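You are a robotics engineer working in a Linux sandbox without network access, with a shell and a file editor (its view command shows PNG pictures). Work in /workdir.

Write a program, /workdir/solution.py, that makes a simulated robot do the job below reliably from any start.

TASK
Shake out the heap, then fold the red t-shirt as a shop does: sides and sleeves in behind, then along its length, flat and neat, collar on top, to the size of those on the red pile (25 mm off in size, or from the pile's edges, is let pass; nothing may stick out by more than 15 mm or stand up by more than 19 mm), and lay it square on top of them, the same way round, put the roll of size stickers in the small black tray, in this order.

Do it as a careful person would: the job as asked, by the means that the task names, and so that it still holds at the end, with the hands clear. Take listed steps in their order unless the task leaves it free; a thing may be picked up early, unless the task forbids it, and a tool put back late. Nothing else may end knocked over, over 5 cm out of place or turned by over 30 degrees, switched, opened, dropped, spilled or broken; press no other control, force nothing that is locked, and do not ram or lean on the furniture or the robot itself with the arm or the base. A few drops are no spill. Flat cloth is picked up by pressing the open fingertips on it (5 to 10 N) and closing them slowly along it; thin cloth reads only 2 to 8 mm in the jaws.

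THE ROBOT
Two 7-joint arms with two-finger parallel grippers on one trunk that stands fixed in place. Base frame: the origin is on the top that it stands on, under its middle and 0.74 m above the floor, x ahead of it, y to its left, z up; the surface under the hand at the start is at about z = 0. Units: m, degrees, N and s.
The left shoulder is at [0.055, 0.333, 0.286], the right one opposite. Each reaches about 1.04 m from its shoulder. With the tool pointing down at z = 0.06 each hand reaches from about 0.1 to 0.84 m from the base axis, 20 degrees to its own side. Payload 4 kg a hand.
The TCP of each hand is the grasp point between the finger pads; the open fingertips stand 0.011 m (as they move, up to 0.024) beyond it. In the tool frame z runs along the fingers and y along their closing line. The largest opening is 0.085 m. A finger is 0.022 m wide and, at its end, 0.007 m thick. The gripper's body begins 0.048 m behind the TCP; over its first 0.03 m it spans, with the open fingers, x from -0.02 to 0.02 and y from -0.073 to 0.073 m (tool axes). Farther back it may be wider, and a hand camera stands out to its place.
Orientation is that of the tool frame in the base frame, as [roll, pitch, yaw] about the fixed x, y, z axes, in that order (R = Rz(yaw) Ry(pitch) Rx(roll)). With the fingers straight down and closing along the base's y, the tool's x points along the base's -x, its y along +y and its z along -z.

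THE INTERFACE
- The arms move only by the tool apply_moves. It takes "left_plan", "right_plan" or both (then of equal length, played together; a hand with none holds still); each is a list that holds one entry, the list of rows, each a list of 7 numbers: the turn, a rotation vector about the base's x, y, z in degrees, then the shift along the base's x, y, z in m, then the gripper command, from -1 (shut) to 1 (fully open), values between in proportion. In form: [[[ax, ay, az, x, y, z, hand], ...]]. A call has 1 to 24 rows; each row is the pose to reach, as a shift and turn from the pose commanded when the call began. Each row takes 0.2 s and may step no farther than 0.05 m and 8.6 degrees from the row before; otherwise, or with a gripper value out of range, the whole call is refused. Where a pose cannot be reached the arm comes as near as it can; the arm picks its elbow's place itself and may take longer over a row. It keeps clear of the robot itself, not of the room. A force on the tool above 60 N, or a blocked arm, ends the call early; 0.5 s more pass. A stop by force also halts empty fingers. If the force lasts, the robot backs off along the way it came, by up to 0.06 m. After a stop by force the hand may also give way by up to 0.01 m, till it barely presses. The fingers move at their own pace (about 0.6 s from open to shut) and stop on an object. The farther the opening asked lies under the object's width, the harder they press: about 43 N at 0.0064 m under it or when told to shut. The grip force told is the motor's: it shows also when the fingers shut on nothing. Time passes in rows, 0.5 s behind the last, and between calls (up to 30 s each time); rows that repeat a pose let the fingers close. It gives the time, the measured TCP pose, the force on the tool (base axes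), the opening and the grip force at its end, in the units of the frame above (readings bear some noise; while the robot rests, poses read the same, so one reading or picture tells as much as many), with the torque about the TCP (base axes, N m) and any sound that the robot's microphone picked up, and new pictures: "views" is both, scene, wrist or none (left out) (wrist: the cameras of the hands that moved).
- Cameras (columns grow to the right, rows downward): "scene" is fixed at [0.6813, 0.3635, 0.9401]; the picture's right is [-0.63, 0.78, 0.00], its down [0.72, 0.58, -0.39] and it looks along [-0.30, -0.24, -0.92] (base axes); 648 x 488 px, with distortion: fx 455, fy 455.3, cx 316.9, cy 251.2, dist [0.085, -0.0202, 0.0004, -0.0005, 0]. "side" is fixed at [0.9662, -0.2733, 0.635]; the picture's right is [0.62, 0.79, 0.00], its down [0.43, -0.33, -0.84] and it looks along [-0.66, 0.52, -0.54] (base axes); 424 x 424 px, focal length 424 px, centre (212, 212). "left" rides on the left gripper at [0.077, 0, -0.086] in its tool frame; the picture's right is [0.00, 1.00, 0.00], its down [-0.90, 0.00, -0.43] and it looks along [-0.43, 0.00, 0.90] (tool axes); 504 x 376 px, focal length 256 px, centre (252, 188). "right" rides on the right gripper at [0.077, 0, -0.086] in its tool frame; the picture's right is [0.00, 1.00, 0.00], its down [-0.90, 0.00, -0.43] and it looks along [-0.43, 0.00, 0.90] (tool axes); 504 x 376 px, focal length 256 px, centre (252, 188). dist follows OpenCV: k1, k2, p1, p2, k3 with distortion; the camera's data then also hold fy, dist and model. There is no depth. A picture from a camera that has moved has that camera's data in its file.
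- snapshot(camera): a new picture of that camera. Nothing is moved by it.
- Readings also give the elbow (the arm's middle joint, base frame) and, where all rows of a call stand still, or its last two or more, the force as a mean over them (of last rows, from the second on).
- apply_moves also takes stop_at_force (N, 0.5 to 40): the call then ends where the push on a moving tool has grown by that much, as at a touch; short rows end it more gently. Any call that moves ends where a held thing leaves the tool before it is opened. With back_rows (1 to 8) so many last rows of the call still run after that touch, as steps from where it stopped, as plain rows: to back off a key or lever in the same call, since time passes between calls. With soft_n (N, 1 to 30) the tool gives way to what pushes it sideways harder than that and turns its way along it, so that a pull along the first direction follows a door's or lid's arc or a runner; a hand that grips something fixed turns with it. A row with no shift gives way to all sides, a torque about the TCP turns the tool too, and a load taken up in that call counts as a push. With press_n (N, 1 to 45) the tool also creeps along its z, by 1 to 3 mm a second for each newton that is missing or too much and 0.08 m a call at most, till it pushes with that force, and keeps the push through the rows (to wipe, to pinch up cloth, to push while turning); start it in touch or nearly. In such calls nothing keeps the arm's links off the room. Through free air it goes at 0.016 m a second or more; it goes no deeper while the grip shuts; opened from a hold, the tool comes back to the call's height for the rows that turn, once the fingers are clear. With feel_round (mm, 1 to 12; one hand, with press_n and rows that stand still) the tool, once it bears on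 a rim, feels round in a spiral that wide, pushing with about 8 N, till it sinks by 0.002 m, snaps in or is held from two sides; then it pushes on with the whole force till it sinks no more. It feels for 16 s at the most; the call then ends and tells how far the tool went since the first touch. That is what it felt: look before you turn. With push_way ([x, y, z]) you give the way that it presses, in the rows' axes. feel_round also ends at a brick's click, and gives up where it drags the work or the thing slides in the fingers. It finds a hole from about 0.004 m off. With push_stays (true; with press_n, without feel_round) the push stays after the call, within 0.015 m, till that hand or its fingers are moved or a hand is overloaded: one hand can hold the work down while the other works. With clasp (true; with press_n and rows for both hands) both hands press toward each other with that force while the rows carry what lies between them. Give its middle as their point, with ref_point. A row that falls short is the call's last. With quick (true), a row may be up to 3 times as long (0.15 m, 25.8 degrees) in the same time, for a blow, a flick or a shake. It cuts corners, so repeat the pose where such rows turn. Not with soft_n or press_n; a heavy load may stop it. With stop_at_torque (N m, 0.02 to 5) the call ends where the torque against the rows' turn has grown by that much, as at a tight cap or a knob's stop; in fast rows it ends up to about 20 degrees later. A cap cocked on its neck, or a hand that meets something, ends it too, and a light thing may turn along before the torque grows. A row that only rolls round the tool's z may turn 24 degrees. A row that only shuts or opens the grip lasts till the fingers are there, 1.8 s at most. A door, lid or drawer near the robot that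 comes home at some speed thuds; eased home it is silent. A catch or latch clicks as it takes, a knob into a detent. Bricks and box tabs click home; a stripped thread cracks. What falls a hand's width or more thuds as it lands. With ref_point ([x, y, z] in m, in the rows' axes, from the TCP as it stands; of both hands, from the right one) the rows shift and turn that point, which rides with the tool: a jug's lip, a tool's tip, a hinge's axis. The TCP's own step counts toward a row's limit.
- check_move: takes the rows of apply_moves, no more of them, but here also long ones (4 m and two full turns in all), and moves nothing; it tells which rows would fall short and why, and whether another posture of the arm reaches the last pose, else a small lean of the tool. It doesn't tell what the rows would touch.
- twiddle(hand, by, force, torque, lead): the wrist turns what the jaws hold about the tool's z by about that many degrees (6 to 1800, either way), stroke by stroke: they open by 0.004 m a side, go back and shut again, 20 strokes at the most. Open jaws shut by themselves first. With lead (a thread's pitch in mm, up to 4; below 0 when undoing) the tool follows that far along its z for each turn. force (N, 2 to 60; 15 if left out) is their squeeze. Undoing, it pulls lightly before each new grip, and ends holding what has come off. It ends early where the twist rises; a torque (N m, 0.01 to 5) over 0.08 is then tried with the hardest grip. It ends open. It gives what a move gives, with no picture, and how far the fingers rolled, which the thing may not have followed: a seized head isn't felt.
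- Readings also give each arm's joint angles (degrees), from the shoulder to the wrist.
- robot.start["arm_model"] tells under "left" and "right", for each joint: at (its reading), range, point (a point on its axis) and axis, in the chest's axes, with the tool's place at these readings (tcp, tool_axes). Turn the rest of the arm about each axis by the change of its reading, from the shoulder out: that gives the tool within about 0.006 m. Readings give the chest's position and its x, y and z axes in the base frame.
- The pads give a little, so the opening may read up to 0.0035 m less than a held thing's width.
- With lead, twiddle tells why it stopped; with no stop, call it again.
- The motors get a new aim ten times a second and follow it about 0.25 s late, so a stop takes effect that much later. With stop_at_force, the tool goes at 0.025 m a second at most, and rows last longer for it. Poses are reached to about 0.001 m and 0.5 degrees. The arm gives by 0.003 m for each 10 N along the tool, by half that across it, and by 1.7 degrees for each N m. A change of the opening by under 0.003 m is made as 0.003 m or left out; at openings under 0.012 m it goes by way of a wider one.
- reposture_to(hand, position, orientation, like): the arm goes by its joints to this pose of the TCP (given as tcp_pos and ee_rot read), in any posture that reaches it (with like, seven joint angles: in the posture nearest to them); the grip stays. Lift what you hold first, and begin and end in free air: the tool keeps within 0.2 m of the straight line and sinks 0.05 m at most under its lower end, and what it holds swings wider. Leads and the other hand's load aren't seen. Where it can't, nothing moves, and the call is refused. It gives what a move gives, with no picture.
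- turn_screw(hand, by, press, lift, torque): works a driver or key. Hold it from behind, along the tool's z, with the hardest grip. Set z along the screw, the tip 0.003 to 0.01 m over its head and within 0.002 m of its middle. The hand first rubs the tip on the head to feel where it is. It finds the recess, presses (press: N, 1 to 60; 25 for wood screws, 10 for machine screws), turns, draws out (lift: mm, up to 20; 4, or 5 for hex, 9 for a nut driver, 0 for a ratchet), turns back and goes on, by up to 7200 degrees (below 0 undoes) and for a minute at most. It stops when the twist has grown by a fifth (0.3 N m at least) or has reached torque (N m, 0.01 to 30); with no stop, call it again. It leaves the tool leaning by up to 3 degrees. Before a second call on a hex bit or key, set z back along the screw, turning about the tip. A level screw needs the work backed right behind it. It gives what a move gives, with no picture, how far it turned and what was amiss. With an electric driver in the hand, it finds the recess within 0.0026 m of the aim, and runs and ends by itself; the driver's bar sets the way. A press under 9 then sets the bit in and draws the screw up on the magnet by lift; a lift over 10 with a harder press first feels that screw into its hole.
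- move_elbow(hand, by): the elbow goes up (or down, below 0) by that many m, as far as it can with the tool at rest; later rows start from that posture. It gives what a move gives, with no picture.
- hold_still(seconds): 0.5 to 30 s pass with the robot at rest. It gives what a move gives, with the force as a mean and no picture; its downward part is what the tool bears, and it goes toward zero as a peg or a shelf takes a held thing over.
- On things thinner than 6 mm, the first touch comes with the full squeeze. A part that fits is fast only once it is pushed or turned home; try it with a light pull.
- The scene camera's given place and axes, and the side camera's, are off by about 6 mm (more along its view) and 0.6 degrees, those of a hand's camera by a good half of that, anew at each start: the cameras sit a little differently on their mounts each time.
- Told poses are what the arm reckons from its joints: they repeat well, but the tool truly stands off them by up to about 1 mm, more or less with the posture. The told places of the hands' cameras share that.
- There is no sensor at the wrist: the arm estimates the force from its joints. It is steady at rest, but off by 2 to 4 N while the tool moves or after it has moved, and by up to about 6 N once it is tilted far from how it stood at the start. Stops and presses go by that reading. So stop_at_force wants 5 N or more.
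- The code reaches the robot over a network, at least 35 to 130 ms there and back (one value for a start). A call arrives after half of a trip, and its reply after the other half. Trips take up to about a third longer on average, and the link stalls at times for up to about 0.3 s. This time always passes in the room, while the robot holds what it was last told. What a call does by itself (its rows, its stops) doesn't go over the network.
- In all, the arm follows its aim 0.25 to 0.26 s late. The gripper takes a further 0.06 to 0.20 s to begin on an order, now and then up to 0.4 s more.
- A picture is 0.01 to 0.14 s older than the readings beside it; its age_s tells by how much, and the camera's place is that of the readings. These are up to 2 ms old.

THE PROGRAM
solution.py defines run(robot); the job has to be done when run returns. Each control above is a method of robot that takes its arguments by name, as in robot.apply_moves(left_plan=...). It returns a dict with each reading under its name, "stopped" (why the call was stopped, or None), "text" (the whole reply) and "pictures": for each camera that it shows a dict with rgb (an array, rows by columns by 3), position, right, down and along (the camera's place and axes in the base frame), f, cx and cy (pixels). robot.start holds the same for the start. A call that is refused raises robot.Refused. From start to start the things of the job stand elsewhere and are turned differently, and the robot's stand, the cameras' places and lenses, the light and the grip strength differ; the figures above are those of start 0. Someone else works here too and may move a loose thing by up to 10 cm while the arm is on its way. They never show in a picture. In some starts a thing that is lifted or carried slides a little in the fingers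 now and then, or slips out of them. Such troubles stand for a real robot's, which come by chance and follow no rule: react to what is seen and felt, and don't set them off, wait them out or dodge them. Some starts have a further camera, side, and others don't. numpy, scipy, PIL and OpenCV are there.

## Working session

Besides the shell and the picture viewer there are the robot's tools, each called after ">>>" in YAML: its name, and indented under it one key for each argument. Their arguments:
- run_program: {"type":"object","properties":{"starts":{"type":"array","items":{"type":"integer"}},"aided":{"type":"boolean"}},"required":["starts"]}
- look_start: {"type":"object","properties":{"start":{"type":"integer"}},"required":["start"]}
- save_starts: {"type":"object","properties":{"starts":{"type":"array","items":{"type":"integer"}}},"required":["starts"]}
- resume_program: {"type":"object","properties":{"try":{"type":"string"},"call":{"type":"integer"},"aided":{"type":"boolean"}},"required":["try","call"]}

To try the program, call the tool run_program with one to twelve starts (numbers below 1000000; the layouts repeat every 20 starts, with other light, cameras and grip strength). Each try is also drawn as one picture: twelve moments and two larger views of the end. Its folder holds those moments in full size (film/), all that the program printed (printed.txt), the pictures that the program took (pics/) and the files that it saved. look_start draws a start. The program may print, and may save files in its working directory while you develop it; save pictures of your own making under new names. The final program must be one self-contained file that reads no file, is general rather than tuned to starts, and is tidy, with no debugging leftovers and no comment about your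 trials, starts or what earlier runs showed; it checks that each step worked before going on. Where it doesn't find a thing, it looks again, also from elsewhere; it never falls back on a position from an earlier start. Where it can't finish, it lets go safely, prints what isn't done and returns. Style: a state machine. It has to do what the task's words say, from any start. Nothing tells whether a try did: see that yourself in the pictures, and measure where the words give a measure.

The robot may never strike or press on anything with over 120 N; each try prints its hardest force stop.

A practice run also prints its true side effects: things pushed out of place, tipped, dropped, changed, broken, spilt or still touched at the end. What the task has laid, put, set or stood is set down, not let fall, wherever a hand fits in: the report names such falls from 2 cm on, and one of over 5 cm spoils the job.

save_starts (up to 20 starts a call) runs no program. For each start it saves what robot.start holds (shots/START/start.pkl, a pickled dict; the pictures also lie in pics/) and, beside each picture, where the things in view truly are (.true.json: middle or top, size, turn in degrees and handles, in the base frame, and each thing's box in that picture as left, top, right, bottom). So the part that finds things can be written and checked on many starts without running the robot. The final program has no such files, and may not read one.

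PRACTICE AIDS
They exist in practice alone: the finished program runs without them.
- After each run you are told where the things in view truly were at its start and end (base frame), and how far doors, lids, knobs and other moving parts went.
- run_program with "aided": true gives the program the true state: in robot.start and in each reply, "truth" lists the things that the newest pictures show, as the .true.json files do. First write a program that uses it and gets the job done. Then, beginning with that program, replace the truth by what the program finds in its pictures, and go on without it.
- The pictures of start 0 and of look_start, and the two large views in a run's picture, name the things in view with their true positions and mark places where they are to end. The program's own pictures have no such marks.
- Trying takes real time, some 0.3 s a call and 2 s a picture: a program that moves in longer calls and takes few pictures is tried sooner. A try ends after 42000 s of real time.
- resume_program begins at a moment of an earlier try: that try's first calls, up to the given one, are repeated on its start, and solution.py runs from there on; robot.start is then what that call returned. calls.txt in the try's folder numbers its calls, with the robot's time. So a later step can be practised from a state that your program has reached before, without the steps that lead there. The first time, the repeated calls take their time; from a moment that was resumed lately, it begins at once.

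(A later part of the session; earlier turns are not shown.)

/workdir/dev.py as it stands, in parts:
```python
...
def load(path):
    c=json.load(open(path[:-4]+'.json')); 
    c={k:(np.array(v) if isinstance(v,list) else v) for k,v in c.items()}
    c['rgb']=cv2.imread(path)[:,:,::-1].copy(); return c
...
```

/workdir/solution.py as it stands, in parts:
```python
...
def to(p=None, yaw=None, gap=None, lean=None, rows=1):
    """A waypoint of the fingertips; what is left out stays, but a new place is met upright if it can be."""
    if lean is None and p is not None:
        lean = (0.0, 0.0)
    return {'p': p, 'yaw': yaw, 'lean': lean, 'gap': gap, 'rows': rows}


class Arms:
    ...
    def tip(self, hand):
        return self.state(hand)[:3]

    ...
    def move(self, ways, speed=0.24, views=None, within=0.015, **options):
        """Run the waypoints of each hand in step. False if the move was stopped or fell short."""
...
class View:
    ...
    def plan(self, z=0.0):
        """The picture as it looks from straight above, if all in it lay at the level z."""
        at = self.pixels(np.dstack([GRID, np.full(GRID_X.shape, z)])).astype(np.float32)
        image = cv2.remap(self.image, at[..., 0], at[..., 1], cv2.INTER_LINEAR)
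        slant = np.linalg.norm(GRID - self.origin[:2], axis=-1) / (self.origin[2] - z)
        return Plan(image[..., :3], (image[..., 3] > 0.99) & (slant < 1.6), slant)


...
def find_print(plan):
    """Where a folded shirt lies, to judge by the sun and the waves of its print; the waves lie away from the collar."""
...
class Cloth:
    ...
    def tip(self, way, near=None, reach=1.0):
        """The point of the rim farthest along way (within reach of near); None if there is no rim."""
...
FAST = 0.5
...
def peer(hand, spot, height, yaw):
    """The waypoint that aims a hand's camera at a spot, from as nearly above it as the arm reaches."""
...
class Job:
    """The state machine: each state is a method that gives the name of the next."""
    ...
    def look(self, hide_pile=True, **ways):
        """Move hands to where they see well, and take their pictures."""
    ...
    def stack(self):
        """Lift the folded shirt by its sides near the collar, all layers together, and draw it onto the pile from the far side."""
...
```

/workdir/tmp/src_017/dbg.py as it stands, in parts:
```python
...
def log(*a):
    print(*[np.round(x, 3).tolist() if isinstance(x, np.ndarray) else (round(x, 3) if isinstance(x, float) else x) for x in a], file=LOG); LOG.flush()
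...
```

```bash
cd /workdir; cut -c1-260 runs/014_start21/log.txt | tail -22; tail -3 runs/014_start21/states.txt | cut -c1-900; python - <<'EOF'
import json,glob
f=sorted(glob.glob('/workdir/shots/0/pics/*right.true.json'))[0]
for t in json.load(open(f))['things']:
    if 'shirt' in t['name']: print(t)
EOF
for s in 80 81 82 84 85 87 88 92 93 95 97 99; do echo $s $(tail -1 runs/017_start$s/calls.txt); done
```

```text
== shake
trailing t=160.8 real=6282 ('l', [0.401, 0.555, 0.33], [-1.2, 0.0, -2.7], 0.0035, -10) ('r', [0.415, 0.015, 0.376], [0.4, 2.0, -0.1], 0.085, -4) 
     [[0.395, 0.576, 0.338], [0.427, 0.332, 0.006], [0.467, -0.074, 0.004], [0.483, 0.306, 0.001]] neck [0.469, 0.035, 0.002] top 0.352 open 0.24
tip [0.488, -0.08] [0.498, -0.086] [-0.351, 0.936] -82.875 [0.0, 0.0]
pinched t=168.6 real=6743 ('l', [0.401, 0.555, 0.33], [-0.9, 0.1, -1.7], 0.0035, -10) ('r', [0.491, -0.068, 0.002], [-1.8, 1.9, 7.0], 0.0039, -69) 
     [[0.395, 0.576, 0.338], [0.427, 0.332, 0.006], [0.488, -0.07, 0.0], [0.483, 0.306, 0.001]] neck [0.469, 0.035, 0.002] top 0.352 open 0.24
== spread
stretched t=174.3 real=7094 ('l', [0.66, 0.457, 0.599], [-0.7, -2.7, -0.2], 0.0035, -14) ('r', [0.66, -0.288, 0.6], [1.8, 0.5, -0.2], 0.0031, -73) 
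     [[0.648, 0.476, 0.602], [0.64, 0.152, 0.256], [0.668, -0.297, 0.589], [0.681, 0.186, 0.159]] neck [0.676, -0.154, 0.322] top 0.628 open 0.15
laid t=180.5 real=7416 ('l', [0.262, 0.458, 0.03], [-0.4, 0.0, 1.0], 0.0035, -6) ('r', [0.26, -0.279, 0.062], [0.4, 2.2, -1.2], 0.0031, -75) 
     [[0.253, 0.477, 0.038], [0.488, 0.158, 0.01], [0.264, -0.291, 0.053], [0.658, 0.186, 0.005]] neck [0.499, -0.158, 0.006] top 0.09 open 0.6
== take_shoulder
unwinding right [-99.9, -30.6, -115.3, 63.4, -23.2, 90.2, -24.3]
diagonal t=193.0 real=8090 ('l', [0.262, 0.458, 0.03], [-0.3, 0.6, -1.0], 0.0035, -5) ('r', [0.431, 0.024, 0.375], [0.9, 1.8, -0.1], 0.085, 6) 
     [[0.253, 0.477, 0.038], [0.488, 0.158, 0.01], [0.227, -0.31, 0.005], [0.658, 0.186, 0.005]] neck [0.499, -0.158, 0.006] top 0.052 open 0.62
diagonal fit [0.505, -0.175] 136.555 0.003 True
shoulder [0.575, -0.026] 0.003 -223.445 [0.0, 0.0]
pinched t=200.0 real=8551 ('l', [0.262, 0.458, 0.03], [-0.4, 0.7, -0.9], 0.0035, -5) ('r', [0.575, -0.025, 0.003], [0.6, -0.1, 6.2], 0.0031, 11) 
     [[0.253, 0.477, 0.039], [0.488, 0.157, 0.009], [0.228, -0.31, 0.006], [0.657, 0.174, 0.006]] neck [0.509, -0.145, 0.026] top 0.054 open 0.61
== turn_over
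tent t=204.4 real=8806 ('l', [0.679, 0.551, 0.681], [-0.5, -2.1, -0.4], 0.0035, -16) ('r', [0.679, -0.068, 0.594], [2.2, 2.3, 2.2], 0.0027, 21) 
     [[0.67, 0.569, 0.689], [0.654, 0.534, 0.228], [0.648, 0.018, 0.101], [0.711, 0.083, 0.443]] neck [0.699, -0.099, 0.458] top 0.694 open 0.12
spread 168.6 gASVawQAAAAAAAAojAZzcHJlYWSUfZQojARwaWxllIwDYm94lH2UKIwGbWlkZGxllIwWbnVtcHkuX2NvcmUubXVsdGlhcnJheZSMDF9yZWNvbnN0cnVjdJSTlIwFbnVtcHmUjAduZGFycmF5lJOUSwCFlEMBYpSHlFKUKEsBSwKFlGgJjAVkdHlwZZSTlIwCZjiUiYiHlFKUKEsDjAE8lE5OTkr/////Sv////9LAHSUYolDEIN6I8/CBuE/4so77yPZ07+UdJRijAN3YXmUaAhoC0sAhZRoDYeUUpQoSwFLAoWUaBWJQxBV6NC5KfnvP1NXpBft6aS/lHSUYowGbGVuZ3RolGgGjAZzY2FsYXKUk5RoFUMIEDz3Hi451j+UhpRSlIwFd2lkdGiUaCNoFUMI+NJNYhBY0T+UhpRSlHWGlIwGYmFza2V0lGgIaAtLAIWUaA2HlFKUKEsBSwKFlGgViUMQexSuR+F64D8dMjMzMzPjP5R0lGKMCnRhYmxlX2VkZ2WUaCNoFUMI9ihcj8L16D+UhpRSlIwJdHJheV9ob21llGgDfZQoaAVoCGgLSwCFlGgNh5RSlChLAUsChZRoFYlDEM3MzMzMzOA/YrYehetR3D+UdJRiaBpoCGgLSwCFlGgNh5RSlChLAUsChZRoFYlDEK9gJi6/5u8/So45MuUVtL+UdJRiaCFHP7wo9cKPXCloJ0c/vCj1wo9cKXWGlIwEcm9sbJRoCGgLSwCFlGgNh5RSlChLAUsChZRoFYlDEAuXcmqPWec/DW2sG6995D+UdJRijAR0cmF5lGgIaAtLAIWUaA2HlFKUKEsBSwKFlGgViUMQvZ6+tJB24z+tFvu/6EDmP5R0lGKMBWZyYW1llGgDfZQ
take_shoulder 182.9 gASVcgQAAAAAAAAojA10YWtlX3Nob3VsZGVylH2UKIwEcGlsZZSMA2JveJR9lCiMBm1pZGRsZZSMFm51bXB5Ll9jb3JlLm11bHRpYXJyYXmUjAxfcmVjb25zdHJ1Y3SUk5SMBW51bXB5lIwHbmRhcnJheZSTlEsAhZRDAWKUh5RSlChLAUsChZRoCYwFZHR5cGWUk5SMAmY4lImIh5RSlChLA4wBPJROTk5K/////0r/////SwB0lGKJQxCDeiPPwgbhP+LKO+8j2dO/lHSUYowDd2F5lGgIaAtLAIWUaA2HlFKUKEsBSwKFlGgViUMQVejQuSn57z9TV6QX7emkv5R0lGKMBmxlbmd0aJRoBowGc2NhbGFylJOUaBVDCBA89x4uOdY/lIaUUpSMBXdpZHRolGgjaBVDCPjSTWIQWNE/lIaUUpR1hpSMBmJhc2tldJRoCGgLSwCFlGgNh5RSlChLAUsChZRoFYlDEHsUrkfheuA/HTIzMzMz4z+UdJRijAp0YWJsZV9lZGdllGgjaBVDCPYoXI/C9eg/lIaUUpSMCXRyYXlfaG9tZZRoA32UKGgFaAhoC0sAhZRoDYeUUpQoSwFLAoWUaBWJQxDNzMzMzMzgP2K2HoXrUdw/lHSUYmgaaAhoC0sAhZRoDYeUUpQoSwFLAoWUaBWJQxCvYCYuv+bvP0qOOTLlFbS/lHSUYmghRz+8KPXCj1wpaCdHP7wo9cKPXCl1hpSMBHJvbGyUaAhoC0sAhZRoDYeUUpQoSwFLAoWUaBWJQxALl3Jqj1nnPw1trBuvfeQ/lHSUYowEdHJheZRoCGgLSwCFlGgNh5RSlChLAUsChZRoFYlDEL2evrSQduM/rRb7v+hA5j+UdJRi
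turn_over 200.0 gASVZAQAAAAAAAAojAl0dXJuX292ZXKUfZQojARwaWxllIwDYm94lH2UKIwGbWlkZGxllIwWbnVtcHkuX2NvcmUubXVsdGlhcnJheZSMDF9yZWNvbnN0cnVjdJSTlIwFbnVtcHmUjAduZGFycmF5lJOUSwCFlEMBYpSHlFKUKEsBSwKFlGgJjAVkdHlwZZSTlIwCZjiUiYiHlFKUKEsDjAE8lE5OTkr/////Sv////9LAHSUYolDEIN6I8/CBuE/4so77yPZ07+UdJRijAN3YXmUaAhoC0sAhZRoDYeUUpQoSwFLAoWUaBWJQxBV6NC5KfnvP1NXpBft6aS/lHSUYowGbGVuZ3RolGgGjAZzY2FsYXKUk5RoFUMIEDz3Hi451j+UhpRSlIwFd2lkdGiUaCNoFUMI+NJNYhBY0T+UhpRSlHWGlIwGYmFza2V0lGgIaAtLAIWUaA2HlFKUKEsBSwKFlGgViUMQexSuR+F64D8dMjMzMzPjP5R0lGKMCnRhYmxlX2VkZ2WUaCNoFUMI9ihcj8L16D+UhpRSlIwJdHJheV9ob21llGgDfZQoaAVoCGgLSwCFlGgNh5RSlChLAUsChZRoFYlDEM3MzMzMzOA/YrYehetR3D+UdJRiaBpoCGgLSwCFlGgNh5RSlChLAUsChZRoFYlDEK9gJi6/5u8/So45MuUVtL+UdJRiaCFHP7wo9cKPXCloJ0c/vCj1wo9cKXWGlIwEcm9sbJRoCGgLSwCFlGgNh5RSlChLAUsChZRoFYlDEAuXcmqPWec/DW2sG6995D+UdJRijAR0cmF5lGgIaAtLAIWUaA2HlFKUKEsBSwKFlGgViUMQvZ6+tJB24z+tFvu/6EDmP5R0lGKMBWZyYW1l
{'name': 'red t-shirt', 'centre': [0.494, -0.005, 0.041], 'corners': [[0.559, 0.08, 0.058], [0.394, 0.059, 0.008], [0.419, -0.134, 0.009], [0.597, -0.076, 0.009]], 'top_z': 0.131, 'own_corners': [[0.399, -0.018, 0.009], [0.502, 0.017, 0.001], [0.408, -0.112, 0.008], [0.419, 0.059, 0.001]], 'lies_open': 0.12, 'neck': [0.6, -0.039, 0.004], 'box': [191, 132, 335, 275]}
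80 118 330.0 s apply_moves
81 116 322.7 s apply_moves
82 116 320.0 s apply_moves
84 120 342.8 s apply_moves
85 113 311.1 s apply_moves
87 110 305.1 s apply_moves
88 115 322.1 s apply_moves
92 120 352.7 s apply_moves
93 114 328.6 s apply_moves
95 117 336.6 s apply_moves
97 110 316.0 s apply_moves
99 110 312.0 s apply_moves
```

```bash
cd /workdir; cat > tmp/probe_tail.py <<'EOF'


def run(robot):
    """Measuring probe: only looks at the finished stack."""
    job = Job(robot)
    job.move({'left': to([0.40, 0.55, 0.35])}, FAST)
    view, = job.look(right=peer('right', job.arms.tip('right')[:2] + [0.1, 0], 0.585, -270), hide_pile=False)
    box = find_print(view.plan(0.06))
    truth = job.arms.reply.get('truth')
    for t in (truth['things'] if isinstance(truth, dict) else truth or []):
        if 'shirt' in t['name']:
            print({k: v for k, v in t.items() if k != 'box'})
    for shift in ((0, 0), (0.1, 0), (0, 0.09), (-0.1, 0), (0, -0.09)):
        job.look(right=peer('right', box.middle + shift, 0.38, -270), hide_pile=False)
EOF
cat tmp/solution_017.py tmp/probe_tail.py > tmp/probe.py; cp tmp/probe.py solution.py
```

```text
(no output)
```

>>> resume_program:
  try: "017_start95"
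  call: 117
  aided: true

```text
start 95: the program ran to its end; ended at 351 s after 8 calls; force stops 0; side effects: none; picture: runs/018_start95/film.png
truly, at the start (base frame, m): red t-shirt middle [0.444, -0.055, 0.041], its own corners (two of the hem, then the upper outer ends) [[0.349, -0.068, 0.009], [0.452, -0.033, 0.001], [0.358, -0.162, 0.008], [0.369, 0.009, 0.001]], the middle of its top edge [0.55, -0.089, 0.004], 12% lying open; roll of size stickers middle [0.606, 0.279, 0.014], turned 51.0 degrees; band tray top [0.454, 0.291, 0.004], turned 119.0 degrees; small black tray middle [0.454, 0.291, 0.013], turned 119.0 degrees; pink face towel middle [0.36, 0.566, 0.033], its own corners [[0.37, 0.534, 0.007], [0.315, 0.658, 0.027], [0.418, 0.55, 0.007], [0.334, 0.468, 0.043]], 18% lying open; towel basket middle [0.345, 0.57, 0.05], turned 90.0 degrees
truly, at the end (base frame, m): red t-shirt middle [0.394, -0.421, 0.051], its own corners (two of the hem, then the upper outer ends) [[0.253, -0.509, 0.041], [0.267, -0.411, 0.049], [0.357, -0.496, 0.048], [0.386, -0.373, 0.055]], the middle of its top edge [0.234, -0.442, 0.041], 27% lying open; roll of size stickers middle [0.455, 0.293, 0.018], turned 52.0 degrees; band tray top [0.453, 0.292, 0.004], turned 119.0 degrees; folded red t-shirt middle [0.377, -0.43, 0.029], turned 95.0 degrees; folded red t-shirt middle [0.373, -0.438, 0.009], turned 92.0 degrees; pink face towel middle [0.36, 0.566, 0.033], its own corners [[0.37, 0.534, 0.007], [0.315, 0.658, 0.027], [0.418, 0.55, 0.007], [0.334, 0.468, 0.043]], 18% lying open; towel basket middle [0.345, 0.57, 0.05], turned 90.0 degrees
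{'name': 'red t-shirt', 'centre': [0.394, -0.421, 0.051], 'corners': [[0.532, -0.273, 0.052], [0.193, -0.315, 0.042], [0.239, -0.562, 0.06], [0.552, -0.545, 0.06]], 'top_z': 0.078, 'own_corners': [[0.253, -0.509, 0.041], [0.267, -0.411, 0.049], [0.357, -0.496, 0.048], [0.386, -0.373, 0.055]], 'lies_open': 0.27, 'neck': [0.234, -0.442, 0.041]}
```

```bash
cd /workdir; cp tmp/solution_017.py solution.py; ls runs | tail -3
```

```text
017_start97
017_start99
018_start95
```

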